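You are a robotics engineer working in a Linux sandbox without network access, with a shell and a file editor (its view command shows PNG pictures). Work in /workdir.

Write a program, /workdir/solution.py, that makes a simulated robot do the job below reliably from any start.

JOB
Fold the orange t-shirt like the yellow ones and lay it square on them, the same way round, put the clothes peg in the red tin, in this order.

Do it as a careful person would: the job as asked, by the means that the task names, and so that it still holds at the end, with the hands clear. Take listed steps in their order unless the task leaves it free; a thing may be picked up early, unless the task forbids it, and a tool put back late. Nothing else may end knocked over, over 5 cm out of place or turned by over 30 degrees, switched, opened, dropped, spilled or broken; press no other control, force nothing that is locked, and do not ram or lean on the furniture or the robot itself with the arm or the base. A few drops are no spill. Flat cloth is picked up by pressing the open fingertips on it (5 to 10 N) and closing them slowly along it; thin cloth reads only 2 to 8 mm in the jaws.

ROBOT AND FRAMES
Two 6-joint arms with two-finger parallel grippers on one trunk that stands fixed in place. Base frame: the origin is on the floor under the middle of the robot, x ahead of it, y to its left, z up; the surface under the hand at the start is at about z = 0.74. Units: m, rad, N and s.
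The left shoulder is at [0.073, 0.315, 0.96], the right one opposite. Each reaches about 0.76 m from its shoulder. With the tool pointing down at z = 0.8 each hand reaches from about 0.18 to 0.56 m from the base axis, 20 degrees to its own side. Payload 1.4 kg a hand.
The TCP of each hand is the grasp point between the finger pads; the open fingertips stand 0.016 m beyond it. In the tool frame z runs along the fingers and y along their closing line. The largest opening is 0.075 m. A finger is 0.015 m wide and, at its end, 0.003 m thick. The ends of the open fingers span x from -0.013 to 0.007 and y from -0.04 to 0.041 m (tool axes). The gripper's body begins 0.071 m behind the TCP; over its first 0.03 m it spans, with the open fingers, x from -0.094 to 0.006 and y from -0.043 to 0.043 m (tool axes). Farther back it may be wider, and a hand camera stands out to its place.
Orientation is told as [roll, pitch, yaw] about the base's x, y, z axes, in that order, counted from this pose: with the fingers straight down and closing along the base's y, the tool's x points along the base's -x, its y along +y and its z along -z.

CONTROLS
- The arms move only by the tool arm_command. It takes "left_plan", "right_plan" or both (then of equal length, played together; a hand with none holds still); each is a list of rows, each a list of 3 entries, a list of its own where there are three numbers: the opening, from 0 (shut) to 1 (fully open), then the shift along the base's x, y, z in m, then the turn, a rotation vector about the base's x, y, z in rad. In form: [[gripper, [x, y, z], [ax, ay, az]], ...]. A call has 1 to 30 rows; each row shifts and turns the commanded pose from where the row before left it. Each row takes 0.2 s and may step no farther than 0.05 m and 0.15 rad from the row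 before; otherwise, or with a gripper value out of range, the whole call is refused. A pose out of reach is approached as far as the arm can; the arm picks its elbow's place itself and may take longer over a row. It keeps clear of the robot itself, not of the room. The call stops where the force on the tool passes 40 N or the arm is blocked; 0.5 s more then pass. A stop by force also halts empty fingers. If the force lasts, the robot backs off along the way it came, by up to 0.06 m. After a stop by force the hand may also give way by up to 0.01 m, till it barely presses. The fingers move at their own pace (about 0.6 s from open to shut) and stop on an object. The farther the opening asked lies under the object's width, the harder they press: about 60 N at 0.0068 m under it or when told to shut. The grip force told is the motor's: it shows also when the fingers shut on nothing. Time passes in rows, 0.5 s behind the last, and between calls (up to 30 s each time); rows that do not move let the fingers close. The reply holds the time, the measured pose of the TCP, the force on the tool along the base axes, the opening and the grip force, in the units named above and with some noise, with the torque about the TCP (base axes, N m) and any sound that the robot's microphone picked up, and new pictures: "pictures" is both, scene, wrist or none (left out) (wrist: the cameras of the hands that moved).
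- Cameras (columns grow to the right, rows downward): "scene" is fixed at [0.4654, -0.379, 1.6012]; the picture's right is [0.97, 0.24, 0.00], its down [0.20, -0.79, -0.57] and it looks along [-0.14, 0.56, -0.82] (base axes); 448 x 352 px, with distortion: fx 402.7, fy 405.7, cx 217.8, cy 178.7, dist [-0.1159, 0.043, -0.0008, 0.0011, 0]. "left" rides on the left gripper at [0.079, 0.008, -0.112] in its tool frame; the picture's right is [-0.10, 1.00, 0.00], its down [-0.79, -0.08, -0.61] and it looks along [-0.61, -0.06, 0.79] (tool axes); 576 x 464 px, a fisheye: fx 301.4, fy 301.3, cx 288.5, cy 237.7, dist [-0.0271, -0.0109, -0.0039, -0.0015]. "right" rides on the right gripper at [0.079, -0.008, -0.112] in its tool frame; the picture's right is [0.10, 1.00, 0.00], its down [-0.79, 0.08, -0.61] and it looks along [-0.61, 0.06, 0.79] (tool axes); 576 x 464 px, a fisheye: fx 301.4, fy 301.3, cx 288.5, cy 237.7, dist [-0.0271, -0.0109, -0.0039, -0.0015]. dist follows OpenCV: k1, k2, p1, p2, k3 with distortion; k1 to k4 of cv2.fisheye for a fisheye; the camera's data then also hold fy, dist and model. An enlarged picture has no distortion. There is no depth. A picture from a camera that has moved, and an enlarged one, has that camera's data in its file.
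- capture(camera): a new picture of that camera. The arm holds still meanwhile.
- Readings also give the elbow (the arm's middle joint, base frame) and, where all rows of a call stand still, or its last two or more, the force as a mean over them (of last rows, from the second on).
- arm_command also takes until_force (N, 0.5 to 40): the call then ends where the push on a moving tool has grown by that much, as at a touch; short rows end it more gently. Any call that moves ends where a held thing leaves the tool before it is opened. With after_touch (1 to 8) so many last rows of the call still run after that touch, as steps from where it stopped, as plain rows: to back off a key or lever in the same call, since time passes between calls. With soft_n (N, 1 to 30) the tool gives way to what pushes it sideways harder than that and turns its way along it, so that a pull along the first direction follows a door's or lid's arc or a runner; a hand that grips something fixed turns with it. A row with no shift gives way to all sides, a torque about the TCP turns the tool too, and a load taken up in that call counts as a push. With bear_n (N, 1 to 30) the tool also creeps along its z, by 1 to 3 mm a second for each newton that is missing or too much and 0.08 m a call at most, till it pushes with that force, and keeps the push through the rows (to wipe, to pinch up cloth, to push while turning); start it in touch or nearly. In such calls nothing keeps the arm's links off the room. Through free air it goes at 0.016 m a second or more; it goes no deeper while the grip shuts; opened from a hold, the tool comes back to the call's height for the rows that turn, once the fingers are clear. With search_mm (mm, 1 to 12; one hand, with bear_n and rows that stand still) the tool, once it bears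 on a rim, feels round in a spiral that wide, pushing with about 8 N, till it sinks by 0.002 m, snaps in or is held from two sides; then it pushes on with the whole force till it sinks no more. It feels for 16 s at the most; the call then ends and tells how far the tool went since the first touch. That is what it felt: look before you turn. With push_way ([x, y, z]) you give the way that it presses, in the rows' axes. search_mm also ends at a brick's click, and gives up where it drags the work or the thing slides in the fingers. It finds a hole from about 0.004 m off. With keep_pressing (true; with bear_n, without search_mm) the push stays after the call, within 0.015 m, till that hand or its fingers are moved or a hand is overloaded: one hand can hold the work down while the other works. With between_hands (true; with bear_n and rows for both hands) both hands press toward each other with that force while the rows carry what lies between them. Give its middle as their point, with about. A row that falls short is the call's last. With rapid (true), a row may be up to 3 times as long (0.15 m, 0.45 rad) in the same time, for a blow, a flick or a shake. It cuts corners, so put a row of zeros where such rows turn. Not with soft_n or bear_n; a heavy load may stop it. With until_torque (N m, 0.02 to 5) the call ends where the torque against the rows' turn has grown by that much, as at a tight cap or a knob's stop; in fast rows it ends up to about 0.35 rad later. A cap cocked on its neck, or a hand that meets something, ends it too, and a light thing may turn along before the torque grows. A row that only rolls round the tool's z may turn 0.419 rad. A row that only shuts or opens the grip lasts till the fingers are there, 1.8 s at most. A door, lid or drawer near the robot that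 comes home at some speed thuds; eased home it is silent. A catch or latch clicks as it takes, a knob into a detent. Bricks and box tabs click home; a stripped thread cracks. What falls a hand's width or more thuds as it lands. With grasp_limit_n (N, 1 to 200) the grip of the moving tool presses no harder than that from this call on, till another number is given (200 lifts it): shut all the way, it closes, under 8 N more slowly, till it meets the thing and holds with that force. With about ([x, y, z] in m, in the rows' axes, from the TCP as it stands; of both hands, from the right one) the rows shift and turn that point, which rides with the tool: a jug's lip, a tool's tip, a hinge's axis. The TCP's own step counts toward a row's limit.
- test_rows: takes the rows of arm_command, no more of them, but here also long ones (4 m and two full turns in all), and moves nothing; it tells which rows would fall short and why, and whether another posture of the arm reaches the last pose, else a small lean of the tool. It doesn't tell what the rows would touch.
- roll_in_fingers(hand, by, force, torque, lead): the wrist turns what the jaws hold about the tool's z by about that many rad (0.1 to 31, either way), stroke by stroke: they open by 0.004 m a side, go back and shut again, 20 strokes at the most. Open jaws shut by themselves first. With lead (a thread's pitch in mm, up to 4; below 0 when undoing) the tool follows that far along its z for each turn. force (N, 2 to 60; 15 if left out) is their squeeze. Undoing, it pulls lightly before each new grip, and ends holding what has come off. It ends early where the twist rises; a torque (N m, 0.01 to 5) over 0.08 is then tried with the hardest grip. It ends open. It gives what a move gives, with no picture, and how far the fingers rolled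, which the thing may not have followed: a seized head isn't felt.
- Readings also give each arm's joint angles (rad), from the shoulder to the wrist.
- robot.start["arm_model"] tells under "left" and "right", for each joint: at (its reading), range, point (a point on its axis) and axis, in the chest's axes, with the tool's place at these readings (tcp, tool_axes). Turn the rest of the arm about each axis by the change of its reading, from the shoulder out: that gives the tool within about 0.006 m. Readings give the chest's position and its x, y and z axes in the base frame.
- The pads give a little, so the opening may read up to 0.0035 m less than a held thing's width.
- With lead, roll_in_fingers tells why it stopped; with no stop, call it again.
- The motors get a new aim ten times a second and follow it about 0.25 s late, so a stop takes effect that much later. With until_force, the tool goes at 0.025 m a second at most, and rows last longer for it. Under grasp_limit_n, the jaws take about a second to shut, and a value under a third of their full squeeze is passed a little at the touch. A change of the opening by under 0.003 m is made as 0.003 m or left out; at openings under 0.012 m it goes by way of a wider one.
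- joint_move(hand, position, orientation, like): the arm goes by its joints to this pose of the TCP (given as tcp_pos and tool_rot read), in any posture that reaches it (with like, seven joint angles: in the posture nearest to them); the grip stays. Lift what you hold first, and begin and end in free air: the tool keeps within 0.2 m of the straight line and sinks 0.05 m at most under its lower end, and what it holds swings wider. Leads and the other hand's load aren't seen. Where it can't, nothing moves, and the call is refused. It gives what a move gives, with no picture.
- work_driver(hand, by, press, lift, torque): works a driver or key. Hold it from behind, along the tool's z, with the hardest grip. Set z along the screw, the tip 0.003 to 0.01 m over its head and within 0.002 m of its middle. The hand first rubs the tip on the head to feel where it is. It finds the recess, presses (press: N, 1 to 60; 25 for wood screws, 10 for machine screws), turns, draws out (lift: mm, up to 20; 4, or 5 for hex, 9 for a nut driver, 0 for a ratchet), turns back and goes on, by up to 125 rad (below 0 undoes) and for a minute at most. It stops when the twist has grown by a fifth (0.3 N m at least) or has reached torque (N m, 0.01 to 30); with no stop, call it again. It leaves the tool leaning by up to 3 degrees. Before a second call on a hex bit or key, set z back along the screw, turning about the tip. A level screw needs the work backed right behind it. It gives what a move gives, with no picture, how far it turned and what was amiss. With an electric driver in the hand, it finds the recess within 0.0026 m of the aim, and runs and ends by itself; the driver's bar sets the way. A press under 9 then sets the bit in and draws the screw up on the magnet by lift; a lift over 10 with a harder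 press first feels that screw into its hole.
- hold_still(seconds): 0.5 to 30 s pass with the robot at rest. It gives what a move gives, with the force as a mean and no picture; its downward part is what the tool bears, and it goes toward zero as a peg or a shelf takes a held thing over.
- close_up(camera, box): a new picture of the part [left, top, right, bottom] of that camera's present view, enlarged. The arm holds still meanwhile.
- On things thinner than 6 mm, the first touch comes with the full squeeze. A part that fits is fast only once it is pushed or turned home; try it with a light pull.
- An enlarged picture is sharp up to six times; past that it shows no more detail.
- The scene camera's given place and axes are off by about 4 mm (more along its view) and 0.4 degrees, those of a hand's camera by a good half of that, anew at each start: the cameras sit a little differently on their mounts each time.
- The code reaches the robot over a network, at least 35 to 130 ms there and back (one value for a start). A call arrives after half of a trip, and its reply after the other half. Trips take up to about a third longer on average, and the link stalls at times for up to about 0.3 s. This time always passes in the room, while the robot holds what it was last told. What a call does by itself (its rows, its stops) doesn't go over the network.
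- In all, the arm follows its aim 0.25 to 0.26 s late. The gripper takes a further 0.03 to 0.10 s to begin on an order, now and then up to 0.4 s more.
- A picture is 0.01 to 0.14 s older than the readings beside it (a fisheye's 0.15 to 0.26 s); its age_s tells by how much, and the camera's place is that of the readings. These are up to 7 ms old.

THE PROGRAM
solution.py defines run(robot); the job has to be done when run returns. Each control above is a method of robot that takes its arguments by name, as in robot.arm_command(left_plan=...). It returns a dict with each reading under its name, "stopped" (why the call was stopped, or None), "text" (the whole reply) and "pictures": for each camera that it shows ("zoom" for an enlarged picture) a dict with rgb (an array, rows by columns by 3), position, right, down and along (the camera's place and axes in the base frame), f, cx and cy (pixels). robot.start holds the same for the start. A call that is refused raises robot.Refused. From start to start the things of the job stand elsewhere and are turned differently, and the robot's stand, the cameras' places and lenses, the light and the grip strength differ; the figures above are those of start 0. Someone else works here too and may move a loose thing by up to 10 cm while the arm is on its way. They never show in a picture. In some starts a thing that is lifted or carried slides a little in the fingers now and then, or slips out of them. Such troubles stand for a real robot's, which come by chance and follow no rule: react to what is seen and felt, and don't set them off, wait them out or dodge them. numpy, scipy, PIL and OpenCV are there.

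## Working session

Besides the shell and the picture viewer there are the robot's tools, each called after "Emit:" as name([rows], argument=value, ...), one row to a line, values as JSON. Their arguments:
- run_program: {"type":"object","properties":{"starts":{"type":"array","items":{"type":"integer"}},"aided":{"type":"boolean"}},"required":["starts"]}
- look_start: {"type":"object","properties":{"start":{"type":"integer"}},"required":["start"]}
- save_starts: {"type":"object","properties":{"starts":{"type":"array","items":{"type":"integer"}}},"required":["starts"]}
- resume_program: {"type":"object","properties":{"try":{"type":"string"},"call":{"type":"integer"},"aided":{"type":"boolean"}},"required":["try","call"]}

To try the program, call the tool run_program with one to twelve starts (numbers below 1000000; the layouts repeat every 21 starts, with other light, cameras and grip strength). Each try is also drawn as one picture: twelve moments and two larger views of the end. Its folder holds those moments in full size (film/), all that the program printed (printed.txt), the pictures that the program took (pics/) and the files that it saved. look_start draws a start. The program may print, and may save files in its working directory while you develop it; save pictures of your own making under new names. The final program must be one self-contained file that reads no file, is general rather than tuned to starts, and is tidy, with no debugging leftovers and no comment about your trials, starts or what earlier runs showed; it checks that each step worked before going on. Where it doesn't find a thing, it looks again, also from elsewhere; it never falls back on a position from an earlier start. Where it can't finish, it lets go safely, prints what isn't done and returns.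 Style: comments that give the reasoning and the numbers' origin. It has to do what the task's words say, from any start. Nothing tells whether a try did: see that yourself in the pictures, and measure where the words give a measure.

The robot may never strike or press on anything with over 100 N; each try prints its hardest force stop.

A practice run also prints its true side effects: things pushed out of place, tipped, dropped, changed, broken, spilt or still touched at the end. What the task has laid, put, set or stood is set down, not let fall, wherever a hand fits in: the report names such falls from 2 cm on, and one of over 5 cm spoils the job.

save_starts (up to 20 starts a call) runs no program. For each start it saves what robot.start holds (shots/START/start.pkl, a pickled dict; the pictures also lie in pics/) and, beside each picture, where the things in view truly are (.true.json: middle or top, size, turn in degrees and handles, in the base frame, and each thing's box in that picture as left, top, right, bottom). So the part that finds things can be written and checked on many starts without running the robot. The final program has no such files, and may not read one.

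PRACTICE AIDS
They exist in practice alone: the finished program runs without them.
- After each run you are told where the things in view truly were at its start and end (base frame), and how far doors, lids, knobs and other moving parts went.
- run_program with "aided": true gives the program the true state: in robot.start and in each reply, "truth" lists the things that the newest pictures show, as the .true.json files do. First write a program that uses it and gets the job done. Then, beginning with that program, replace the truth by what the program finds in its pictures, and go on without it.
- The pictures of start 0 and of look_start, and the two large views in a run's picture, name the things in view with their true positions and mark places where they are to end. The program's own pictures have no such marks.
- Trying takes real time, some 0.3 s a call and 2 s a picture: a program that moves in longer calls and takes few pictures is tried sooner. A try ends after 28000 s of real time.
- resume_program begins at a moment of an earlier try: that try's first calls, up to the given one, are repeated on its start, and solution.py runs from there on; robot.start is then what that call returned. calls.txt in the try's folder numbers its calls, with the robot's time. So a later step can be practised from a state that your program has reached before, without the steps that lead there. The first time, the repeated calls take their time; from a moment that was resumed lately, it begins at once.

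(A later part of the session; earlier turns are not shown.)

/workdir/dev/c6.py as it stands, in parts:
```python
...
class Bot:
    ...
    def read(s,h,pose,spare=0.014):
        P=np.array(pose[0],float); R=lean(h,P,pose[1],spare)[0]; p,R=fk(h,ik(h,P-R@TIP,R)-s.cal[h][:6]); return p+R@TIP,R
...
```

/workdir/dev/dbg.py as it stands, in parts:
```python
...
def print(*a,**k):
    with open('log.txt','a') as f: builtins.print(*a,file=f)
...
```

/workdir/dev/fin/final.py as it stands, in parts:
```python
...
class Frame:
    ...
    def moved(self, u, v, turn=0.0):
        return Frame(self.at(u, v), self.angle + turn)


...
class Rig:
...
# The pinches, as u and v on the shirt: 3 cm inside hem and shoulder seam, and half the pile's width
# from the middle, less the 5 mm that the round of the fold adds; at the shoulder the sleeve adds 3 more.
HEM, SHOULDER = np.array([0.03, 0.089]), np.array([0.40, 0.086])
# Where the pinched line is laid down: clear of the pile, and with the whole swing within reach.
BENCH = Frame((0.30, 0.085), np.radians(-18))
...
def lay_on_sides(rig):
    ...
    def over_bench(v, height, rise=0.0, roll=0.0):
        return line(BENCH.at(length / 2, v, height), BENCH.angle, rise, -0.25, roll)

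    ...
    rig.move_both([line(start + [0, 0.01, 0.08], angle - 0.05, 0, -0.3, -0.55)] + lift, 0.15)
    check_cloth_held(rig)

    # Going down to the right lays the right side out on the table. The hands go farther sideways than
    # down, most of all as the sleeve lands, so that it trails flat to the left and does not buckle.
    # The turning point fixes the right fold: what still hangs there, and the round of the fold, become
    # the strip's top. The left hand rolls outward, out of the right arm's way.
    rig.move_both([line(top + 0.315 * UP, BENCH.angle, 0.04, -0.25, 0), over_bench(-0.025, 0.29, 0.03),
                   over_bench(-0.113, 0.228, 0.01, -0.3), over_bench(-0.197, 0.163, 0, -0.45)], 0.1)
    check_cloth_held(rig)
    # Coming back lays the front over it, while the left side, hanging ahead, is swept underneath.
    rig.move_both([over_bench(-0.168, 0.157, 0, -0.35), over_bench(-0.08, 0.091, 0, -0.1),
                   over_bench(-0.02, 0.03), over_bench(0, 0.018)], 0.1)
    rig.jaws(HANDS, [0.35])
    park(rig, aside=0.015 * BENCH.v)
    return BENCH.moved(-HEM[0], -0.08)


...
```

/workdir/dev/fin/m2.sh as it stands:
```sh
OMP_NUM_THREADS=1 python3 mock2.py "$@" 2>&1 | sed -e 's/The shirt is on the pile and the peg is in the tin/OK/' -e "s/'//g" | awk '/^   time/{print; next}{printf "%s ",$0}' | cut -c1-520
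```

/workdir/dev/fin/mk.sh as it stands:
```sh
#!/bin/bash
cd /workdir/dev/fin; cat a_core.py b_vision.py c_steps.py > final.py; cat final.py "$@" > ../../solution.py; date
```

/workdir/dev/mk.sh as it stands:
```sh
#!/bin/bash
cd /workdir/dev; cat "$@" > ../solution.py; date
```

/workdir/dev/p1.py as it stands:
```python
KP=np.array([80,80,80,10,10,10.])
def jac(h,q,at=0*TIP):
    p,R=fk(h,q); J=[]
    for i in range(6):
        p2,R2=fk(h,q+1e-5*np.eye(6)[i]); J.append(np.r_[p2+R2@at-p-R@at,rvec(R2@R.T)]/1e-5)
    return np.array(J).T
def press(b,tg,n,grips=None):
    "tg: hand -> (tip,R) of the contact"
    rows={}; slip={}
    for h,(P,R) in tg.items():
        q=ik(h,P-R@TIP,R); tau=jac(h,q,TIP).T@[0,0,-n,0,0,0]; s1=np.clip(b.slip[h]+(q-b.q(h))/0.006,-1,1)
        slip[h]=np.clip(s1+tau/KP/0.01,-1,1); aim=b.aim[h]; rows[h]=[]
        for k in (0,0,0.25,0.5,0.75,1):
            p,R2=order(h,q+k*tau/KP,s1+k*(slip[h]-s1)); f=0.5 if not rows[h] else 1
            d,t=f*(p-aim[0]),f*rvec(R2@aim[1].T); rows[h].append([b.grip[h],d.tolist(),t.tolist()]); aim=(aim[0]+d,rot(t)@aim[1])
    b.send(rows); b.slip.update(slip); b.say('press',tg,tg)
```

```bash
cd /workdir/runs; for d in 040_start475 040_start458 036_start412; do echo $d; grep -n "plan_release" -B4 -A9 $d/log.txt | tail -16 | cut -c1-150; done; cat /workdir/dev/fin/r3.py | head -30; cd /workdir/dev/fin; sed -n 150,232p a_core.py
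```

```text
040_start475
70-184.9 take_peg:1250 l[561,256,740] r[2,1,90] F4.0 w45.1 
71-185.7 take_peg:1251 l[561,256,741] r[2,1,90] F0.6 w45.1 
72-188.4 take_peg:1252 l[561,256,742] r[2,1,91] F1.3 w16.4 
73-190.2 take_peg:1253 l[565,255,840] r[2,1,91] F-2.1 w16.4 
74:   plan_release [0.71  0.333 0.771]
75-193.0 put_in_tin:1268 l[701,337,815] r[-32,-1,85] F0.5 w16.4 
76-193.8 put_in_tin:1268 l[709,334,819] r[-34,-1,85] F-0.7 w16.4 
77-   tin_is_there True
78-197.1 put_in_tin:1275 l[714,332,775] r[-35,0,86] F2.0 w16.4 
79-198.3 put_in_tin:1281 l[715,332,774] r[-35,-1,86] F2.0 w31.1 
80-201.1 put_in_tin:1284 l[701,332,918] r[-35,-2,84] F-2.1 w31.1 
81-   fit_tin F(0.698,0.356,51.9) m=0.01
82-202.7 locate:810 l[616,329,923] r[-16,-4,88] F-1.4 w45.1 
83-   fit_tin F(0.709,0.335,-129.1) m=0.01
040_start458
79-201.8 take_peg:1250 l[588,305,744] r[-5,-20,75] F3.6 w44.7 
80-202.6 take_peg:1251 l[584,305,745] r[-4,-20,74] F1.0 w44.7 
81-205.2 take_peg:1252 l[584,305,747] r[-3,-20,73] F1.7 w16.2 
82-207.0 take_peg:1253 l[591,305,846] r[-5,-21,74] F-2.0 w16.2 
83:   plan_release [0.75  0.305 0.776]
84-210.0 put_in_tin:1268 l[746,306,819] r[-44,-7,109] F0.2 w16.2 
85-210.8 put_in_tin:1268 l[751,306,825] r[-46,-8,109] F0.5 w16.2 
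86-   tin_is_there True
87-214.1 put_in_tin:1275 l[752,305,777] r[-46,-7,109] F1.2 w16.2 
88-215.1 put_in_tin:1281 l[753,305,779] r[-46,-7,110] F1.2 w31.2 
89-217.9 put_in_tin:1284 l[737,296,917] r[-46,-7,109] F-1.3 w31.2 
90-   fit_tin F(0.757,0.292,102.3) m=0.02
91-219.9 locate:810 l[652,300,926] r[-26,-5,87] F-2.0 w45.3 
92-   fit_tin F(0.749,0.304,102.1) m=0.03
036_start412
69-179.4 take_peg:1248 l[558,254,741] r[1,1,85] F2.3 w45.0 
70-180.2 take_peg:1249 l[557,254,741] r[2,1,85] F0.0 w45.0 
71-182.8 take_peg:1250 l[555,255,741] r[2,1,85] F-0.4 w16.3 
72-184.6 take_peg:1251 l[560,255,842] r[2,1,85] F-1.5 w16.3 
73:   plan_release [0.705 0.333 0.771]
74-187.0 put_in_tin:1266 l[699,335,818] r[-33,-1,85] F1.3 w16.3 
75-187.9 put_in_tin:1266 l[705,333,820] r[-34,-1,85] F0.7 w16.3 
76-   tin_is_there True
77-190.8 put_in_tin:1273 l[709,335,778] r[-35,-1,85] F1.5 w16.3 
78-191.6 put_in_tin:1278 l[706,333,775] r[-34,-1,85] F-2.7 w16.3 
79-192.6 put_in_tin:1279 l[705,333,774] r[-34,-1,85] F-1.7 w31.4 
80-195.1 put_in_tin:1282 l[690,333,920] r[-34,-1,85] F-2.5 w31.4 
81-   fit_tin F(0.684,0.351,51.2) m=0.01
82-196.5 locate:810 l[610,328,921] r[-16,-4,88] F-1.6 w45.3 
import sys,glob,re,pickle
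from final import *
out=[]
for d in sorted(sum([glob.glob(f'/workdir/runs/{r}_start*') for r in sys.argv[1:]],[])):
    try: L=open(d+'/log.txt').read().split('\n')
    except: continue
    p=[l for l in L if 'plan_release' in l]
    if not p: continue
    s=int(d.split('start')[-1]); pl=np.array(p[-1].split('[')[1].strip(']').split(),float)
    R=[l for l in L if 'put_in_tin' in l]
    i=max(k for k,l in enumerate(R) if ' w16' in l or ' w15' in l)
    g=lambda l:(eval(re.search(r' l(\[.*?\])',l).group(1)),re.search(r' r(\[.*?\])',l).group(1),re.search(r'F(\S+)',l).group(1))
    T=pickle.load(open(d+'/truth1.pkl','rb')); T0=pickle.load(open(d+'/truth0.pkl','rb'))
    f=lambda T:[t for t in T if t['name']=='peg tin'][0]
    try: t0,t1=f(T0),f(T); pg=[t for t in T if t['name']=='clothes peg'][0]
    except IndexError: continue
    F=Frame(t1['top'],np.radians(t1['yaw']))
    out.append((s%21,f"L{s%21:2d} {d[-12:]} plan z {pl[2]:.3f} lastshut {g(R[i])} prev {g(R[i-1])[0][2]} open z {g(R[i+1])[0][2]} tin moved {np.round((np.array(t1['top'])-t0['top'])*1e3)[:2]} peg in tin {F.of(np.array(pg['centre'])).round(3)*1e3} dyaw {(pg['yaw']-t1['yaw']+90)%180-90}"))
for _,l in sorted(out): print(l)

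def strain(hand, tip, R, spare):
    """How far a pose lies beyond the arm's reach less a spare length; 0.1 rad counts as 1 cm."""
    q, span = inverse(hand, tip - R @ TIP, R)
    wrist = 0.1 * (abs(q[..., 3:] - WRIST_MIDDLE) - WRIST_RANGE).max(-1)
    return np.maximum(0, spare + np.maximum.reduce([span - UPPER - FORE, 0.1 - span, wrist]))


def strain_rising(hand, tip, R, spare, rise):
    """The strain of a pose from which the hand has to rise straight up."""
    return np.maximum(strain(hand, tip, R, spare), strain(hand, tip + rise * UP, R, spare))


def lean(hand, tip, R, spare):
    """The orientation leant outward as little as it takes to bring the pose within reach."""
    axis = np.cross(tip - BASE[hand], UP)
    angles = np.arange(0, 1.6, 0.01)
    options = rot(angles[:, None] * axis / np.linalg.norm(axis)) @ R
    return options[np.argmin(strain(hand, tip, options, spare) + 0.004 * angles)]


def command(hand, q, drag):
    """The TCP pose to ask for, so that the joints come to rest at q.

    Friction stops each joint short of its aim by a dead band, measured by coming to one pose from
    both sides. drag tells for each joint, from -1 to 1, which way it is being pulled through it.
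    """
    dead_band = np.array([0.006, 0.016 + 0.016 * np.cos(q[1]), 0.017, 0.0255, 0.023, 0.023])
    return forward(hand, q + SAG + dead_band * drag)


def yield_under(hand, q, force):
    """How far beyond q the joints must be aimed for the fingertips to press down with this force."""
    def height(angles):
        tcp, R = forward(hand, angles)
        return (tcp + R @ TIP)[2]

    levers = np.array([(height(q + 1e-5 * axis) - height(q)) / 1e-5 for axis in np.eye(6)])
    return -force * levers / STIFFNESS


def hand_points(width):
    """Points on fingers, gripper body and camera, from the fingertips in tool axes."""
    fingers = [(x, side * (width / 2 + 0.004 + 0.4 * back), -back)
               for back in np.arange(0, 0.09, 0.012) for x in (0.01, -0.01 - 0.65 * back)
               for side in (1, -1)]
    body = [(x, y, z) for x in (0.01, -0.04, -0.092) for y in (-0.05, 0.05)
            for z in (-0.085, -0.115, -0.17)]
    camera = [LENS + (x, y, z) for x in (-0.017, 0.017) for y in (-0.025, 0.025) for z in (-0.022, 0.008)]
    return np.array(fingers + body + camera)


Block = namedtuple('Block', 'frame half_u half_v height')
PLATE = Block(Frame((0, 0)), 0.164, 0.436, 0.118)   # the plate that carries the arms


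def clash(tip, R, points, blocks):
    """How deep these points of the hand reach into any block; below 0, the gap. Takes arrays too."""
    places = tip[..., None, :] + points @ np.swapaxes(R, -1, -2)
    depths = []
    for block in blocks:
        u, v = block.frame.of(places)
        inside = [block.half_u - abs(u), block.half_v - abs(v), TABLE + block.height - places[..., 2]]
        depths.append(np.minimum.reduce(inside).max(-1))
    return np.maximum.reduce(depths)


# ------------------------------------------------------------------------------ arms and cameras

NARROW = 0.2    # an opening at which the fingers hide little from the hand's camera
AXES = ('right', 'down', 'along')


def corrected(pic, errors):
    """A hand's picture with its camera where it truly was.

    errors holds six offsets of the joints' readings, then the camera's shift and turn on its mount.
    """
    tcp_read, R_read = forward(pic['hand'], pic['q'])
    tcp, R = forward(pic['hand'], pic['q'] + errors[:6])
    turn = R @ rot(errors[9:]) @ R_read.T
    position = tcp + R @ (R_read.T @ (pic['position'] - tcp_read) + errors[6:9])
    return dict(pic, position=position, **{axis: turn @ pic[axis] for axis in AXES})
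```

```bash
cd /workdir/dev/fin; ./mk.sh; cmp final.py /workdir/solution.py && grep -c "development wrapper\|pickle\|truth" /workdir/solution.py; awk 'length>110' /workdir/solution.py | wc -l; md5sum /workdir/solution.py
```

```text
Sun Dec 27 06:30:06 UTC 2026
0
0
a98a1c797d548808e16a745582fc59c3  /workdir/solution.py
```

Emit:
run_program(starts=[520,521,522,523,524,525,526,527,528,529,530,531])

```text
start 520: the program ran to its end; ended at 212 s after 109 calls; force stops 0; side effects: none; picture: runs/041_start520/film.png
truly, at the start (base frame, m): orange t-shirt middle [0.456, -0.087, 0.742], its own corners (two of the hem, then the upper outer ends) [[0.193, 0.024, 0.742], [0.268, -0.301, 0.742], [0.624, -0.307, 0.743], [0.511, 0.185, 0.743]], the middle of its top edge [0.654, -0.041, 0.742], 100% lying open; clothes peg middle [0.477, 0.303, 0.747], turned -110.0 degrees; peg tin top [0.59, 0.252, 0.744], turned -64.0 degrees; folded yellow t-shirt middle [0.28, 0.427, 0.771], turned -88.0 degrees; folded yellow t-shirt middle [0.291, 0.42, 0.75], turned -91.0 degrees; porch post middle [0.32, -0.475, 0.764], turned -90.0 degrees
truly, at the end (base frame, m): orange t-shirt middle [0.271, 0.431, 0.797], its own corners (two of the hem, then the upper outer ends) [[0.386, 0.473, 0.791], [0.365, 0.436, 0.796], [0.313, 0.436, 0.792], [0.312, 0.369, 0.798]], the middle of its top edge [0.378, 0.436, 0.787], 25% lying open; clothes peg middle [0.6, 0.255, 0.751], turned -83.0 degrees; peg tin top [0.59, 0.252, 0.744], turned -64.0 degrees; gable with a hole middle [0.245, -0.535, 0.777], turned 0.0 degrees; porch post middle [0.24, -0.475, 0.764], turned -90.0 degrees; long plain log middle [0.245, -0.595, 0.75], turned 0.0 degrees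; porch post middle [0.32, -0.475, 0.764], turned -90.0 degrees; long green log middle [0.245, -0.645, 0.75], turned 0.0 degrees; long plain log middle [0.245, -0.695, 0.75], turned 0.0 degrees; plain gable middle [0.425, -0.535, 0.777], turned 0.0 degrees; chimney middle [0.42, -0.475, 0.759], turned -90.0 degrees; folded yellow t-shirt middle [0.28, 0.427, 0.771], turned -88.0 degrees; long green log middle [0.425, -0.595, 0.75], turned 0.0 degrees; long plain log middle [0.245, -0.745, 0.75], turned 0.0 degrees; folded yellow t-shirt middle [0.291, 0.42, 0.75], turned -91.0 degrees; long plain log middle [0.425, -0.645, 0.75], turned 0.0 degrees
The shirt is on the pile and the peg is in the tin.

start 521: the program ran to its end; ended at 207 s after 109 calls; force stops 0; side effects: clothes peg was let fall 3 cm into its place; picture: runs/041_start521/film.png
truly, at the start (base frame, m): orange t-shirt middle [0.501, -0.162, 0.742], its own corners (two of the hem, then the upper outer ends) [[0.261, -0.008, 0.742], [0.279, -0.34, 0.742], [0.629, -0.408, 0.743], [0.602, 0.096, 0.743]], the middle of its top edge [0.704, -0.151, 0.742], 100% lying open; clothes peg middle [0.557, 0.347, 0.747], turned -110.0 degrees; peg tin top [0.752, 0.306, 0.744], turned -78.0 degrees; folded yellow t-shirt middle [0.34, 0.304, 0.771], turned -101.0 degrees; folded yellow t-shirt middle [0.348, 0.291, 0.75], turned -104.0 degrees
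truly, at the end (base frame, m): orange t-shirt middle [0.333, 0.299, 0.795], its own corners (two of the hem, then the upper outer ends) [[0.417, 0.302, 0.794], [0.424, 0.26, 0.788], [0.379, 0.301, 0.79], [0.364, 0.229, 0.8]], the middle of its top edge [0.441, 0.265, 0.784], 27% lying open; clothes peg middle [0.761, 0.31, 0.751], turned -96.0 degrees; peg tin top [0.752, 0.306, 0.744], turned -78.0 degrees; porch post middle [0.29, -0.525, 0.764], turned -90.0 degrees; gable with a hole middle [0.295, -0.585, 0.777], turned 0.0 degrees; porch post middle [0.37, -0.525, 0.764], turned -90.0 degrees; long plain log middle [0.295, -0.645, 0.75], turned 0.0 degrees; long green log middle [0.295, -0.695, 0.75], turned 0.0 degrees; long plain log middle [0.295, -0.745, 0.75], turned 0.0 degrees; chimney middle [0.47, -0.525, 0.759], turned -90.0 degrees; plain gable middle [0.475, -0.585, 0.777], turned 0.0 degrees; long plain log middle [0.295, -0.795, 0.75], turned 0.0 degrees; long plain log middle [0.475, -0.695, 0.75], turned 0.0 degrees; folded yellow t-shirt middle [0.34, 0.304, 0.771], turned -101.0 degrees; long plain log middle [0.475, -0.745, 0.75], turned 0.0 degrees; folded yellow t-shirt middle [0.348, 0.291, 0.75], turned -104.0 degrees
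The shirt is on the pile and the peg is in the tin.

start 522: the program ran to its end; ended at 211 s after 109 calls; force stops 0; side effects: none; picture: runs/041_start522/film.png
truly, at the start (base frame, m): orange t-shirt middle [0.416, -0.087, 0.742], its own corners (two of the hem, then the upper outer ends) [[0.196, 0.093, 0.742], [0.175, -0.239, 0.742], [0.515, -0.346, 0.743], [0.546, 0.157, 0.743]], the middle of its top edge [0.619, -0.1, 0.742], 100% lying open; clothes peg middle [0.522, 0.289, 0.747], turned -50.0 degrees; peg tin top [0.672, 0.353, 0.744], turned -88.0 degrees; folded yellow t-shirt middle [0.293, 0.322, 0.771], turned -84.0 degrees; folded yellow t-shirt middle [0.307, 0.319, 0.75], turned -86.0 degrees
truly, at the end (base frame, m): orange t-shirt middle [0.293, 0.326, 0.795], its own corners (two of the hem, then the upper outer ends) [[0.367, 0.359, 0.796], [0.389, 0.322, 0.788], [0.338, 0.339, 0.794], [0.363, 0.288, 0.805]], the middle of its top edge [0.406, 0.329, 0.782], 27% lying open; clothes peg middle [0.68, 0.353, 0.751], turned -64.0 degrees; peg tin top [0.672, 0.353, 0.744], turned -88.0 degrees; gable with a hole middle [0.245, -0.535, 0.777], turned 0.0 degrees; porch post middle [0.24, -0.475, 0.764], turned -90.0 degrees; porch post middle [0.32, -0.475, 0.764], turned -90.0 degrees; long plain log middle [0.245, -0.595, 0.75], turned 0.0 degrees; long green log middle [0.245, -0.645, 0.75], turned 0.0 degrees; long plain log middle [0.245, -0.695, 0.75], turned 0.0 degrees; plain gable middle [0.425, -0.535, 0.777], turned 0.0 degrees; chimney middle [0.42, -0.475, 0.759], turned -90.0 degrees; long green log middle [0.425, -0.595, 0.75], turned 0.0 degrees; long plain log middle [0.245, -0.745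, 0.75], turned 0.0 degrees; long plain log middle [0.425, -0.645, 0.75], turned 0.0 degrees; long plain log middle [0.425, -0.695, 0.75], turned 0.0 degrees; folded yellow t-shirt middle [0.293, 0.322, 0.771], turned -84.0 degrees
The shirt is on the pile and the peg is in the tin.

start 523: the program ran to its end; ended at 211 s after 110 calls; force stops 0; side effects: none; picture: runs/041_start523/film.png
truly, at the start (base frame, m): orange t-shirt middle [0.517, -0.125, 0.742], its own corners (two of the hem, then the upper outer ends) [[0.237, -0.068, 0.742], [0.373, -0.372, 0.742], [0.724, -0.309, 0.743], [0.518, 0.151, 0.742]], the middle of its top edge [0.702, -0.043, 0.742], 100% lying open; clothes peg middle [0.558, 0.218, 0.747], turned 61.0 degrees; peg tin top [0.669, 0.301, 0.744], turned -98.0 degrees; folded yellow t-shirt middle [0.336, 0.322, 0.771], turned -94.0 degrees; folded yellow t-shirt middle [0.345, 0.309, 0.75], turned -97.0 degrees
truly, at the end (base frame, m): orange t-shirt middle [0.328, 0.318, 0.797], its own corners (two of the hem, then the upper outer ends) [[0.425, 0.347, 0.787], [0.392, 0.314, 0.789], [0.378, 0.335, 0.788], [0.373, 0.257, 0.806]], the middle of its top edge [0.444, 0.31, 0.783], 26% lying open; clothes peg middle [0.692, 0.299, 0.751], turned 81.0 degrees; peg tin top [0.669, 0.301, 0.744], turned -98.0 degrees; porch post middle [0.29, -0.525, 0.764], turned -90.0 degrees; gable with a hole middle [0.295, -0.585, 0.777], turned 0.0 degrees; porch post middle [0.37, -0.525, 0.764], turned -90.0 degrees; long plain log middle [0.295, -0.645, 0.75], turned 0.0 degrees; long green log middle [0.295, -0.695, 0.75], turned 0.0 degrees; chimney middle [0.47, -0.525, 0.759], turned -90.0 degrees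; long plain log middle [0.295, -0.745, 0.75], turned 0.0 degrees; plain gable middle [0.475, -0.585, 0.777], turned 0.0 degrees; long green log middle [0.475, -0.645, 0.75], turned 0.0 degrees; long plain log middle [0.295, -0.795, 0.75], turned 0.0 degrees; long plain log middle [0.475, -0.695, 0.75], turned 0.0 degrees; folded yellow t-shirt middle [0.336, 0.322, 0.771], turned -94.0 degrees; long plain log middle [0.475, -0.745, 0.75], turned 0.0 degrees
The shirt is on the pile and the peg is in the tin.

start 524: the program ran to its end; ended at 217 s after 110 calls; force stops 0; side effects: none; picture: runs/041_start524/film.png
truly, at the start (base frame, m): orange t-shirt middle [0.44, -0.065, 0.742], its own corners (two of the hem, then the upper outer ends) [[0.18, 0.052, 0.742], [0.246, -0.274, 0.742], [0.603, -0.289, 0.743], [0.502, 0.205, 0.743]], the middle of its top edge [0.639, -0.024, 0.742], 100% lying open; clothes peg middle [0.495, 0.338, 0.747], turned -110.0 degrees; peg tin top [0.62, 0.365, 0.744], turned -119.0 degrees; folded yellow t-shirt middle [0.29, 0.401, 0.771], turned -78.0 degrees; folded yellow t-shirt middle [0.304, 0.402, 0.75], turned -81.0 degrees; red tin middle [0.62, 0.365, 0.76], turned -119.0 degrees
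truly, at the end (base frame, m): orange t-shirt middle [0.288, 0.401, 0.794], its own corners (two of the hem, then the upper outer ends) [[0.38, 0.468, 0.787], [0.391, 0.411, 0.791], [0.329, 0.407, 0.788], [0.344, 0.356, 0.795]], the middle of its top edge [0.397, 0.41, 0.793], 27% lying open; clothes peg middle [0.648, 0.356, 0.752], turned -110.0 degrees; peg tin top [0.62, 0.365, 0.744], turned -119.0 degrees; gable with a hole middle [0.245, -0.535, 0.777], turned 0.0 degrees; porch post middle [0.24, -0.475, 0.764], turned -90.0 degrees; porch post middle [0.32, -0.475, 0.764], turned -90.0 degrees; long plain log middle [0.245, -0.595, 0.75], turned 0.0 degrees; long green log middle [0.245, -0.645, 0.75], turned 0.0 degrees; plain gable middle [0.425, -0.535, 0.777], turned 0.0 degrees; chimney middle [0.42, -0.475, 0.759], turned -90.0 degrees; long plain log middle [0.245, -0.695, 0.75], turned 0.0 degrees; long green log middle [0.425, -0.595, 0.75], turned 0.0 degrees; long plain log middle [0.425, -0.645, 0.75], turned 0.0 degrees; long plain log middle [0.245, -0.745, 0.75], turned 0.0 degrees; folded yellow t-shirt middle [0.29, 0.401, 0.771], turned -78.0 degrees; long plain log middle [0.425, -0.695, 0.75], turned 0.0 degrees
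The shirt is on the pile and the peg is in the tin.

start 525: the program ran to its end; ended at 209 s after 110 calls; force stops 0; side effects: none; picture: runs/041_start525/film.png
truly, at the start (base frame, m): orange t-shirt middle [0.459, -0.08, 0.742], its own corners (two of the hem, then the upper outer ends) [[0.212, 0.061, 0.742], [0.246, -0.27, 0.742], [0.599, -0.319, 0.743], [0.547, 0.182, 0.743]], the middle of its top edge [0.661, -0.06, 0.742], 100% lying open; clothes peg middle [0.518, 0.334, 0.747], turned -96.0 degrees; peg tin top [0.615, 0.255, 0.744], turned -107.0 degrees; folded yellow t-shirt middle [0.304, 0.364, 0.771], turned -80.0 degrees; folded yellow t-shirt middle [0.318, 0.364, 0.75], turned -83.0 degrees
truly, at the end (base frame, m): orange t-shirt middle [0.3, 0.36, 0.796], its own corners (two of the hem, then the upper outer ends) [[0.381, 0.392, 0.79], [0.382, 0.376, 0.79], [0.356, 0.382, 0.795], [0.366, 0.318, 0.808]], the middle of its top edge [0.412, 0.374, 0.783], 26% lying open; clothes peg middle [0.627, 0.246, 0.751], turned -106.0 degrees; peg tin top [0.615, 0.255, 0.744], turned -107.0 degrees; gable with a hole middle [0.245, -0.535, 0.777], turned 0.0 degrees; porch post middle [0.24, -0.475, 0.764], turned -90.0 degrees; porch post middle [0.32, -0.475, 0.764], turned -90.0 degrees; long plain log middle [0.245, -0.595, 0.75], turned 0.0 degrees; long green log middle [0.245, -0.645, 0.75], turned 0.0 degrees; long plain log middle [0.245, -0.695, 0.75], turned 0.0 degrees; plain gable middle [0.425, -0.535, 0.777], turned 0.0 degrees; chimney middle [0.42, -0.475, 0.759], turned -90.0 degrees; long green log middle [0.425, -0.595, 0.75], turned 0.0 degrees; long plain log middle [0.245, -0.745,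 0.75], turned 0.0 degrees; long plain log middle [0.425, -0.645, 0.75], turned 0.0 degrees; long plain log middle [0.425, -0.695, 0.75], turned 0.0 degrees; folded yellow t-shirt middle [0.304, 0.364, 0.771], turned -80.0 degrees
The shirt is on the pile and the peg is in the tin.

start 526: the program ran to its end; ended at 219 s after 109 calls; force stops 0; side effects: none; picture: runs/041_start526/film.png
truly, at the start (base frame, m): orange t-shirt middle [0.497, -0.113, 0.742], its own corners (two of the hem, then the upper outer ends) [[0.288, 0.081, 0.742], [0.247, -0.249, 0.742], [0.579, -0.377, 0.743], [0.642, 0.123, 0.743]], the middle of its top edge [0.698, -0.138, 0.742], 100% lying open; clothes peg middle [0.537, 0.368, 0.747], turned -89.0 degrees; peg tin top [0.653, 0.319, 0.744], turned -67.0 degrees; folded yellow t-shirt middle [0.341, 0.342, 0.771], turned -106.0 degrees; folded yellow t-shirt middle [0.348, 0.332, 0.75], turned -109.0 degrees
truly, at the end (base frame, m): orange t-shirt middle [0.339, 0.347, 0.796], its own corners (two of the hem, then the upper outer ends) [[0.442, 0.366, 0.784], [0.406, 0.315, 0.788], [0.398, 0.34, 0.792], [0.365, 0.277, 0.8]], the middle of its top edge [0.455, 0.323, 0.782], 27% lying open; clothes peg middle [0.67, 0.31, 0.751], turned -82.0 degrees; peg tin top [0.653, 0.319, 0.744], turned -67.0 degrees; porch post middle [0.29, -0.525, 0.764], turned -90.0 degrees; gable with a hole middle [0.295, -0.585, 0.777], turned 0.0 degrees; porch post middle [0.37, -0.525, 0.764], turned -90.0 degrees; long plain log middle [0.295, -0.645, 0.75], turned 0.0 degrees; long green log middle [0.295, -0.695, 0.75], turned 0.0 degrees; chimney middle [0.47, -0.525, 0.759], turned -90.0 degrees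; long plain log middle [0.295, -0.745, 0.75], turned 0.0 degrees; plain gable middle [0.475, -0.585, 0.777], turned 0.0 degrees; long green log middle [0.475, -0.645, 0.75], turned 0.0 degrees; long plain log middle [0.295, -0.795, 0.75], turned 0.0 degrees; folded yellow t-shirt middle [0.341, 0.342, 0.771], turned -106.0 degrees; long plain log middle [0.475, -0.695, 0.75], turned 0.0 degrees; folded yellow t-shirt middle [0.348, 0.332, 0.75], turned -109.0 degrees
The shirt is on the pile and the peg is in the tin.

start 527: the program ran to its end; ended at 214 s after 110 calls; force stops 0; side effects: none; picture: runs/041_start527/film.png
truly, at the start (base frame, m): orange t-shirt middle [0.44, -0.093, 0.742], its own corners (two of the hem, then the upper outer ends) [[0.171, 0.002, 0.742], [0.264, -0.318, 0.742], [0.621, -0.303, 0.743], [0.479, 0.181, 0.743]], the middle of its top edge [0.635, -0.036, 0.742], 100% lying open; clothes peg middle [0.53, 0.397, 0.747], turned 87.0 degrees; peg tin top [0.693, 0.199, 0.744], turned -83.0 degrees; folded yellow t-shirt middle [0.284, 0.352, 0.771], turned -89.0 degrees; folded yellow t-shirt middle [0.295, 0.344, 0.75], turned -92.0 degrees
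truly, at the end (base frame, m): orange t-shirt middle [0.281, 0.354, 0.798], its own corners (two of the hem, then the upper outer ends) [[0.386, 0.375, 0.791], [0.363, 0.353, 0.791], [0.329, 0.363, 0.802], [0.326, 0.298, 0.801]], the middle of its top edge [0.386, 0.346, 0.787], 25% lying open; clothes peg middle [0.71, 0.188, 0.751], turned 78.0 degrees; peg tin top [0.693, 0.199, 0.744], turned -83.0 degrees; porch post middle [0.24, -0.525, 0.764], turned -90.0 degrees; gable with a hole middle [0.245, -0.585, 0.777], turned 0.0 degrees; porch post middle [0.32, -0.525, 0.764], turned -90.0 degrees; long plain log middle [0.245, -0.645, 0.75], turned 0.0 degrees; long green log middle [0.245, -0.695, 0.75], turned 0.0 degrees; chimney middle [0.42, -0.525, 0.759], turned -90.0 degrees; plain gable middle [0.425, -0.585, 0.777], turned 0.0 degrees; long plain log middle [0.245, -0.745, 0.75], turned 0.0 degrees; long green log middle [0.425, -0.645, 0.75], turned 0.0 degrees; folded yellow t-shirt middle [0.284, 0.352, 0.771], turned -89.0 degrees; long plain log middle [0.425, -0.695, 0.75], turned 0.0 degrees; folded yellow t-shirt middle [0.295, 0.344, 0.75], turned -92.0 degrees; long plain log middle [0.245, -0.795, 0.75], turned 0.0 degrees
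The shirt is on the pile and the peg is in the tin.

start 528: the program ran to its end; ended at 221 s after 109 calls; force stops 0; side effects: none; picture: runs/041_start528/film.png
truly, at the start (base frame, m): orange t-shirt middle [0.41, -0.187, 0.742], its own corners (two of the hem, then the upper outer ends) [[0.176, -0.024, 0.742], [0.181, -0.357, 0.742], [0.529, -0.437, 0.742], [0.521, 0.067, 0.743]], the middle of its top edge [0.613, -0.184, 0.742], 100% lying open; clothes peg middle [0.474, 0.278, 0.747], turned -90.0 degrees; peg tin top [0.592, 0.255, 0.744], turned -65.0 degrees; folded yellow t-shirt middle [0.292, 0.279, 0.771], turned -79.0 degrees; folded yellow t-shirt middle [0.305, 0.279, 0.75], turned -82.0 degrees
truly, at the end (base frame, m): orange t-shirt middle [0.293, 0.279, 0.796], its own corners (two of the hem, then the upper outer ends) [[0.375, 0.303, 0.802], [0.386, 0.278, 0.79], [0.338, 0.345, 0.803], [0.347, 0.243, 0.801]], the middle of its top edge [0.402, 0.291, 0.783], 26% lying open; clothes peg middle [0.606, 0.264, 0.751], turned -77.0 degrees; peg tin top [0.592, 0.255, 0.744], turned -65.0 degrees; porch post middle [0.24, -0.575, 0.764], turned -90.0 degrees; porch post middle [0.32, -0.575, 0.764], turned -90.0 degrees; gable with a hole middle [0.245, -0.635, 0.777], turned 0.0 degrees; long plain log middle [0.245, -0.695, 0.75], turned 0.0 degrees; chimney middle [0.42, -0.575, 0.759], turned -90.0 degrees; plain gable middle [0.425, -0.635, 0.777], turned 0.0 degrees; long green log middle [0.245, -0.745, 0.75], turned 0.0 degrees; long green log middle [0.425, -0.695, 0.75], turned 0.0 degrees; long plain log middle [0.245, -0.795, 0.75], turned 0.0 degrees; long plain log middle [0.425, -0.745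, 0.75], turned 0.0 degrees; long plain log middle [0.245, -0.845, 0.75], turned 0.0 degrees; folded yellow t-shirt middle [0.292, 0.279, 0.771], turned -79.0 degrees; long plain log middle [0.425, -0.795, 0.75], turned 0.0 degrees
The shirt is on the pile and the peg is in the tin.

start 529: the program ran to its end; ended at 231 s after 126 calls; force stops 0; side effects: none; picture: runs/041_start529/film.png
truly, at the start (base frame, m): orange t-shirt middle [0.492, -0.098, 0.742], its own corners (two of the hem, then the upper outer ends) [[0.234, 0.025, 0.742], [0.294, -0.303, 0.742], [0.65, -0.326, 0.743], [0.56, 0.171, 0.743]], the middle of its top edge [0.692, -0.062, 0.742], 100% lying open; clothes peg middle [0.515, 0.396, 0.747], turned -73.0 degrees; peg tin top [0.668, 0.339, 0.744], turned -112.0 degrees; folded yellow t-shirt middle [0.336, 0.309, 0.771], turned -88.0 degrees; folded yellow t-shirt middle [0.347, 0.302, 0.75], turned -90.0 degrees
truly, at the end (base frame, m): orange t-shirt middle [0.33, 0.307, 0.797], its own corners (two of the hem, then the upper outer ends) [[0.409, 0.329, 0.788], [0.404, 0.308, 0.791], [0.378, 0.32, 0.793], [0.385, 0.248, 0.807]], the middle of its top edge [0.447, 0.307, 0.783], 26% lying open; clothes peg middle [0.694, 0.323, 0.751], turned -111.0 degrees; peg tin top [0.668, 0.339, 0.744], turned -112.0 degrees; gable with a hole middle [0.295, -0.535, 0.777], turned 0.0 degrees; porch post middle [0.29, -0.475, 0.764], turned -90.0 degrees; long plain log middle [0.295, -0.595, 0.75], turned 0.0 degrees; long green log middle [0.295, -0.645, 0.75], turned 0.0 degrees; porch post middle [0.37, -0.475, 0.764], turned -90.0 degrees; long plain log middle [0.295, -0.695, 0.75], turned 0.0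 degrees; long plain log middle [0.295, -0.745, 0.75], turned 0.0 degrees; plain gable middle [0.475, -0.535, 0.777], turned 0.0 degrees; chimney middle [0.47, -0.475, 0.759], turned -90.0 degrees; long green log middle [0.475, -0.595, 0.75], turned 0.0 degrees; folded yellow t-shirt middle [0.336, 0.309, 0.771], turned -88.0 degrees; long plain log middle [0.475, -0.695, 0.75], turned 0.0 degrees; folded yellow t-shirt middle [0.347, 0.302, 0.75], turned -90.0 degrees
The shirt is on the pile and the peg is in the tin.

start 530: the program ran to its end; ended at 239 s after 114 calls; force stops 0; side effects: none; picture: runs/041_start530/film.png
truly, at the start (base frame, m): orange t-shirt middle [0.446, -0.208, 0.742], its own corners (two of the hem, then the upper outer ends) [[0.185, -0.092, 0.742], [0.253, -0.418, 0.742], [0.61, -0.431, 0.743], [0.507, 0.063, 0.743]], the middle of its top edge [0.645, -0.166, 0.742], 100% lying open; clothes peg middle [0.502, 0.163, 0.747], turned -103.0 degrees; peg tin top [0.635, 0.218, 0.744], turned -68.0 degrees; folded yellow t-shirt middle [0.286, 0.307, 0.771], turned -95.0 degrees; folded yellow t-shirt middle [0.295, 0.294, 0.75], turned -98.0 degrees; red tin middle [0.635, 0.218, 0.76], turned -68.0 degrees
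truly, at the end (base frame, m): orange t-shirt middle [0.288, 0.299, 0.795], its own corners (two of the hem, then the upper outer ends) [[0.395, 0.36, 0.787], [0.387, 0.275, 0.789], [0.338, 0.341, 0.792], [0.319, 0.236, 0.8]], the middle of its top edge [0.399, 0.293, 0.787], 28% lying open; clothes peg middle [0.649, 0.22, 0.751], turned -75.0 degrees; peg tin top [0.635, 0.218, 0.744], turned -68.0 degrees; porch post middle [0.24, -0.575, 0.764], turned -90.0 degrees; porch post middle [0.32, -0.575, 0.764], turned -90.0 degrees; gable with a hole middle [0.245, -0.635, 0.777], turned 0.0 degrees; chimney middle [0.42, -0.575, 0.759], turned -90.0 degrees; long plain log middle [0.245, -0.695, 0.75], turned 0.0 degrees; plain gable middle [0.425, -0.635, 0.777], turned 0.0 degrees; long green log middle [0.245, -0.745, 0.75], turned 0.0 degrees; long green log middle [0.425, -0.695, 0.75], turned 0.0 degrees; long plain log middle [0.245, -0.795, 0.75], turned 0.0 degrees; long plain log middle [0.425, -0.745, 0.75], turned 0.0 degrees; folded yellow t-shirt middle [0.286, 0.307, 0.771], turned -95.0 degrees; folded yellow t-shirt middle [0.295, 0.294, 0.75], turned -98.0 degrees; long plain log middle [0.245, -0.845, 0.75], turned 0.0 degrees
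The shirt is on the pile and the peg is in the tin.

start 531: the program ran to its end; ended at 211 s after 109 calls; force stops 0; side effects: none; picture: runs/041_start531/film.png
truly, at the start (base frame, m): orange t-shirt middle [0.45, -0.177, 0.742], its own corners (two of the hem, then the upper outer ends) [[0.209, -0.025, 0.742], [0.229, -0.357, 0.742], [0.58, -0.421, 0.743], [0.549, 0.082, 0.743]], the middle of its top edge [0.653, -0.164, 0.742], 100% lying open; clothes peg middle [0.486, 0.206, 0.747], turned -89.0 degrees; peg tin top [0.637, 0.212, 0.744], turned -99.0 degrees; folded yellow t-shirt middle [0.305, 0.282, 0.771], turned -82.0 degrees; folded yellow t-shirt middle [0.319, 0.281, 0.75], turned -84.0 degrees; red tin middle [0.637, 0.212, 0.76], turned -99.0 degrees
truly, at the end (base frame, m): orange t-shirt middle [0.301, 0.279, 0.796], its own corners (two of the hem, then the upper outer ends) [[0.372, 0.319, 0.795], [0.401, 0.258, 0.786], [0.344, 0.296, 0.789], [0.37, 0.238, 0.805]], the middle of its top edge [0.416, 0.289, 0.783], 27% lying open; clothes peg middle [0.654, 0.204, 0.751], turned -99.0 degrees; peg tin top [0.637, 0.212, 0.744], turned -99.0 degrees; porch post middle [0.24, -0.575, 0.764], turned -90.0 degrees; porch post middle [0.32, -0.575, 0.764], turned -90.0 degrees; gable with a hole middle [0.245, -0.635, 0.777], turned 0.0 degrees; long plain log middle [0.245, -0.695, 0.75], turned 0.0 degrees; chimney middle [0.42, -0.575, 0.759], turned -90.0 degrees; plain gable middle [0.425, -0.635, 0.777], turned 0.0 degrees; long green log middle [0.245, -0.745, 0.75], turned 0.0 degrees; long green log middle [0.425, -0.695, 0.75], turned 0.0 degrees; long plain log middle [0.245, -0.795, 0.75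], turned 0.0 degrees; long plain log middle [0.425, -0.745, 0.75], turned 0.0 degrees; long plain log middle [0.245, -0.845, 0.75], turned 0.0 degrees; folded yellow t-shirt middle [0.305, 0.282, 0.771], turned -82.0 degrees; long plain log middle [0.425, -0.795, 0.75], turned 0.0 degrees
The shirt is on the pile and the peg is in the tin.
```

```bash
cd /workdir/dev/fin; python3 p1.py 041 2>&1 | tail -14; cat > nk.py <<'E'
import numpy as np
def show(D):
    R=[]
    for k,(m,n,p,y) in D.items():
        a=np.radians(y+90);u=np.array([np.cos(a),np.sin(a)]);v=np.array([-u[1],u[0]])
        m=np.array(m)-p;n=np.array(n)-p
        r=[m@u*1e3,m@v*1e3,n@u*1e3,n@v*1e3,(n-m)@v*1e3];R.append(r)
        print(k,'centre u %5.0f v %5.0f | neck u %5.0f v %5.0f | neck-centre v %5.0f'%tuple(r))
    R=np.array(R);print(R.mean(0).round(1),R.std(0).round(1))
E
python3 - <<'E'
from nk import show
show({520:([0.271,0.431],[0.378,0.436],[0.28,0.427],-88),
521:([0.333,0.299],[0.441,0.265],[0.34,0.304],-101),
522:([0.293,0.326],[0.406,0.329],[0.293,0.322],-84),
523:([0.328,0.318],[0.444,0.31],[0.336,0.322],-94),
524:([0.288,0.401],[0.397,0.41],[0.29,0.401],-78),
525:([0.3,0.36],[0.412,0.374],[0.304,0.364],-80),
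526:([0.339,0.347],[0.455,0.323],[0.341,0.342],-106),
527:([0.281,0.354],[0.386,0.346],[0.284,0.352],-89),
528:([0.293,0.279],[0.402,0.291],[0.292,0.279],-79),
529:([0.33,0.307],[0.447,0.307],[0.336,0.309],-88),
530:([0.288,0.299],[0.399,0.293],[0.286,0.307],-95),
531:([0.301,0.279],[0.416,0.289],[0.305,0.282],-82)})
E
for s in 529 530; do ls /workdir/runs/041_start$s/pics/*.png | xargs -n1 basename | sed 's/.png//' | tail -24 | tr '\n' ' '; echo; done
```

```text
520 u  -116  108 len  224 | v   -77   94 width  171 | far   -76   93 near   -76   94 | sun  -25 | cam shift 4
521 u  -114  113 len  227 | v   -94   89 width  183 | far   -95   82 near   -89   90 | sun  -36 | cam shift 5
522 u  -106  112 len  218 | v   -84   94 width  178 | far   -81   95 near   -84   86 | sun  -33 | cam shift 19
523 u  -111  113 len  224 | v   -92   84 width  176 | far   -89   86 near   -90   82 | sun  -40 | cam shift 15
524 u  -105  113 len  218 | v   -87   97 width  184 | far   -87   97 near   -84   96 | sun  -32 | cam shift 17
525 u  -111  114 len  225 | v   -87   91 width  178 | far   -85   92 near   -85   87 | sun  -32 | cam shift 10
526 u  -111  115 len  226 | v   -86   97 width  183 | far   -78   99 near   -85   87 | sun  -22 | cam shift 10
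527 u  -112  116 len  228 | v   -84   92 width  176 | far   -83   93 near   -83   90 | sun  -30 | cam shift 24
528 u  -102  116 len  218 | v   -95   86 width  181 | far   -97   88 near   -87   81 | sun  -36 | cam shift 7
529 u  -112  111 len  223 | v   -90   84 width  174 | far   -84   86 near   -91   79 | sun  -37 | cam shift 30
530 u  -104  120 len  224 | v  -106   89 width  195 | far  -102   91 near  -106   78 | sun  -36 | cam shift 19
531 u  -109  112 len  221 | v   -94   87 width  181 | far   -91   89 near   -94   85 | sun  -40 | cam shift 14
520 centre u    -9 v     4 | neck u    98 v     6 | neck-centre v     1
521 centre u    -6 v    -6 | neck u   107 v   -19 | neck-centre v   -13
522 centre u     0 v     4 | neck u   113 v    -5 | neck-centre v    -9
523 centre u    -8 v    -5 | neck u   109 v    -4 | neck-centre v     0
524 centre u    -2 v     0 | neck u   107 v   -13 | neck-centre v   -14
525 centre u    -5 v    -3 | neck u   108 v    -9 | neck-centre v    -6
526 centre u    -3 v     4 | neck u   115 v    13 | neck-centre v     9
527 centre u    -3 v     2 | neck u   102 v    -8 | neck-centre v   -10
528 centre u     1 v    -0 | neck u   110 v    -9 | neck-centre v    -9
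529 centre u    -6 v    -2 | neck u   111 v    -6 | neck-centre v    -4
530 centre u     3 v    -8 | neck u   114 v    -4 | neck-centre v     4
531 centre u    -4 v    -2 | neck u   111 v    -9 | neck-centre v    -6
[ -3.5  -0.9 108.6  -5.6  -4.7] [3.4 3.9 4.7 8.  6.6]
029_left 033_left 036_left 040_left 044_left 054_right 068_zoom 072_left 076_right 085_zoom 103_left 104_zoom 107_left 108_zoom 112_left 115_left 126_left 128_zoom 132_left 136_left 138_zoom 142_left 148_zoom 152_left 
013_right 017_right 020_right 026_left 029_left 033_left 036_left 040_left 044_left 055_right 070_zoom 074_left 077_right 086_zoom 104_left 105_zoom 108_left 109_zoom 112_left 116_left 119_left 130_left 135_zoom 138_left 
```

View /workdir/dev/o.png

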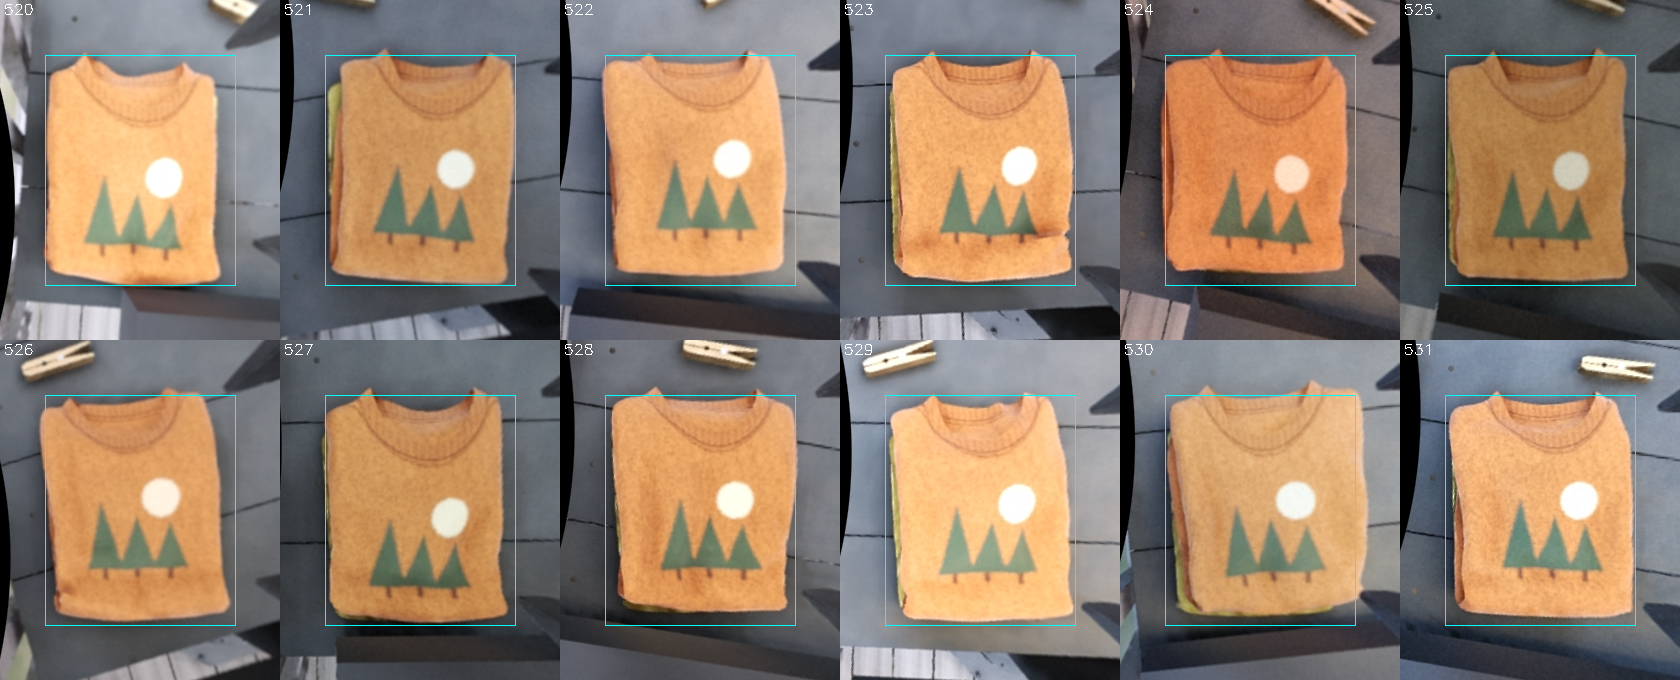

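```bash
cd /workdir/dev/fin; cp c_steps.py c_steps_run41.py; cp final.py final_run41.py; python3 - <<'E'
s=open('c_steps.py').read()
def rep(a,b):
    global s
    assert s.count(a)==1,a
    s=s.replace(a,b)
rep("""less the 5 mm that the round of the fold adds; at the shoulder the sleeve adds 3 more.
HEM, SHOULDER = np.array([0.03, 0.089]), np.array([0.40, 0.086])""","""less the 3 mm that the round of the fold adds; at the shoulder the sleeve adds 2 more.
HEM, SHOULDER = np.array([0.03, 0.091]), np.array([0.40, 0.089])""")
rep("over_bench(-0.113, 0.228, 0.01, -0.3), over_bench(-0.197, 0.163, 0, -0.45)]","over_bench(-0.116, 0.231, 0.01, -0.3), over_bench(-0.204, 0.169, 0, -0.45)]")
rep("over_bench(-0.168, 0.157, 0, -0.35), over_bench(-0.08, 0.091, 0, -0.1)","over_bench(-0.174, 0.163, 0, -0.35), over_bench(-0.083, 0.094, 0, -0.1)")
rep("return BENCH.moved(-HEM[0], -0.08)","return BENCH.moved(-HEM[0], -0.08)")
open('c_steps.py','w').write(s)
E
./mk.sh; awk 'length>110' /workdir/solution.py | wc -l; md5sum /workdir/solution.py; (timeout 550 bash m2.sh 0,14 & timeout 550 bash m2.sh 13,5; wait) 2>&1 | sed 's/TIGHT \(pinch\|lift_strip\|lay_strip\)[^;]*; //g' | cut -c1-200
```

```text
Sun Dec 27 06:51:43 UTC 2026
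0
41331019fb7e78d56676109147b677b9  /workdir/solution.py
13 : OK.    time 161 calls 108
5 : OK.    time 162 calls 108
0 : OK.    time 160 calls 108
14 : OK.    time 160 calls 108
```

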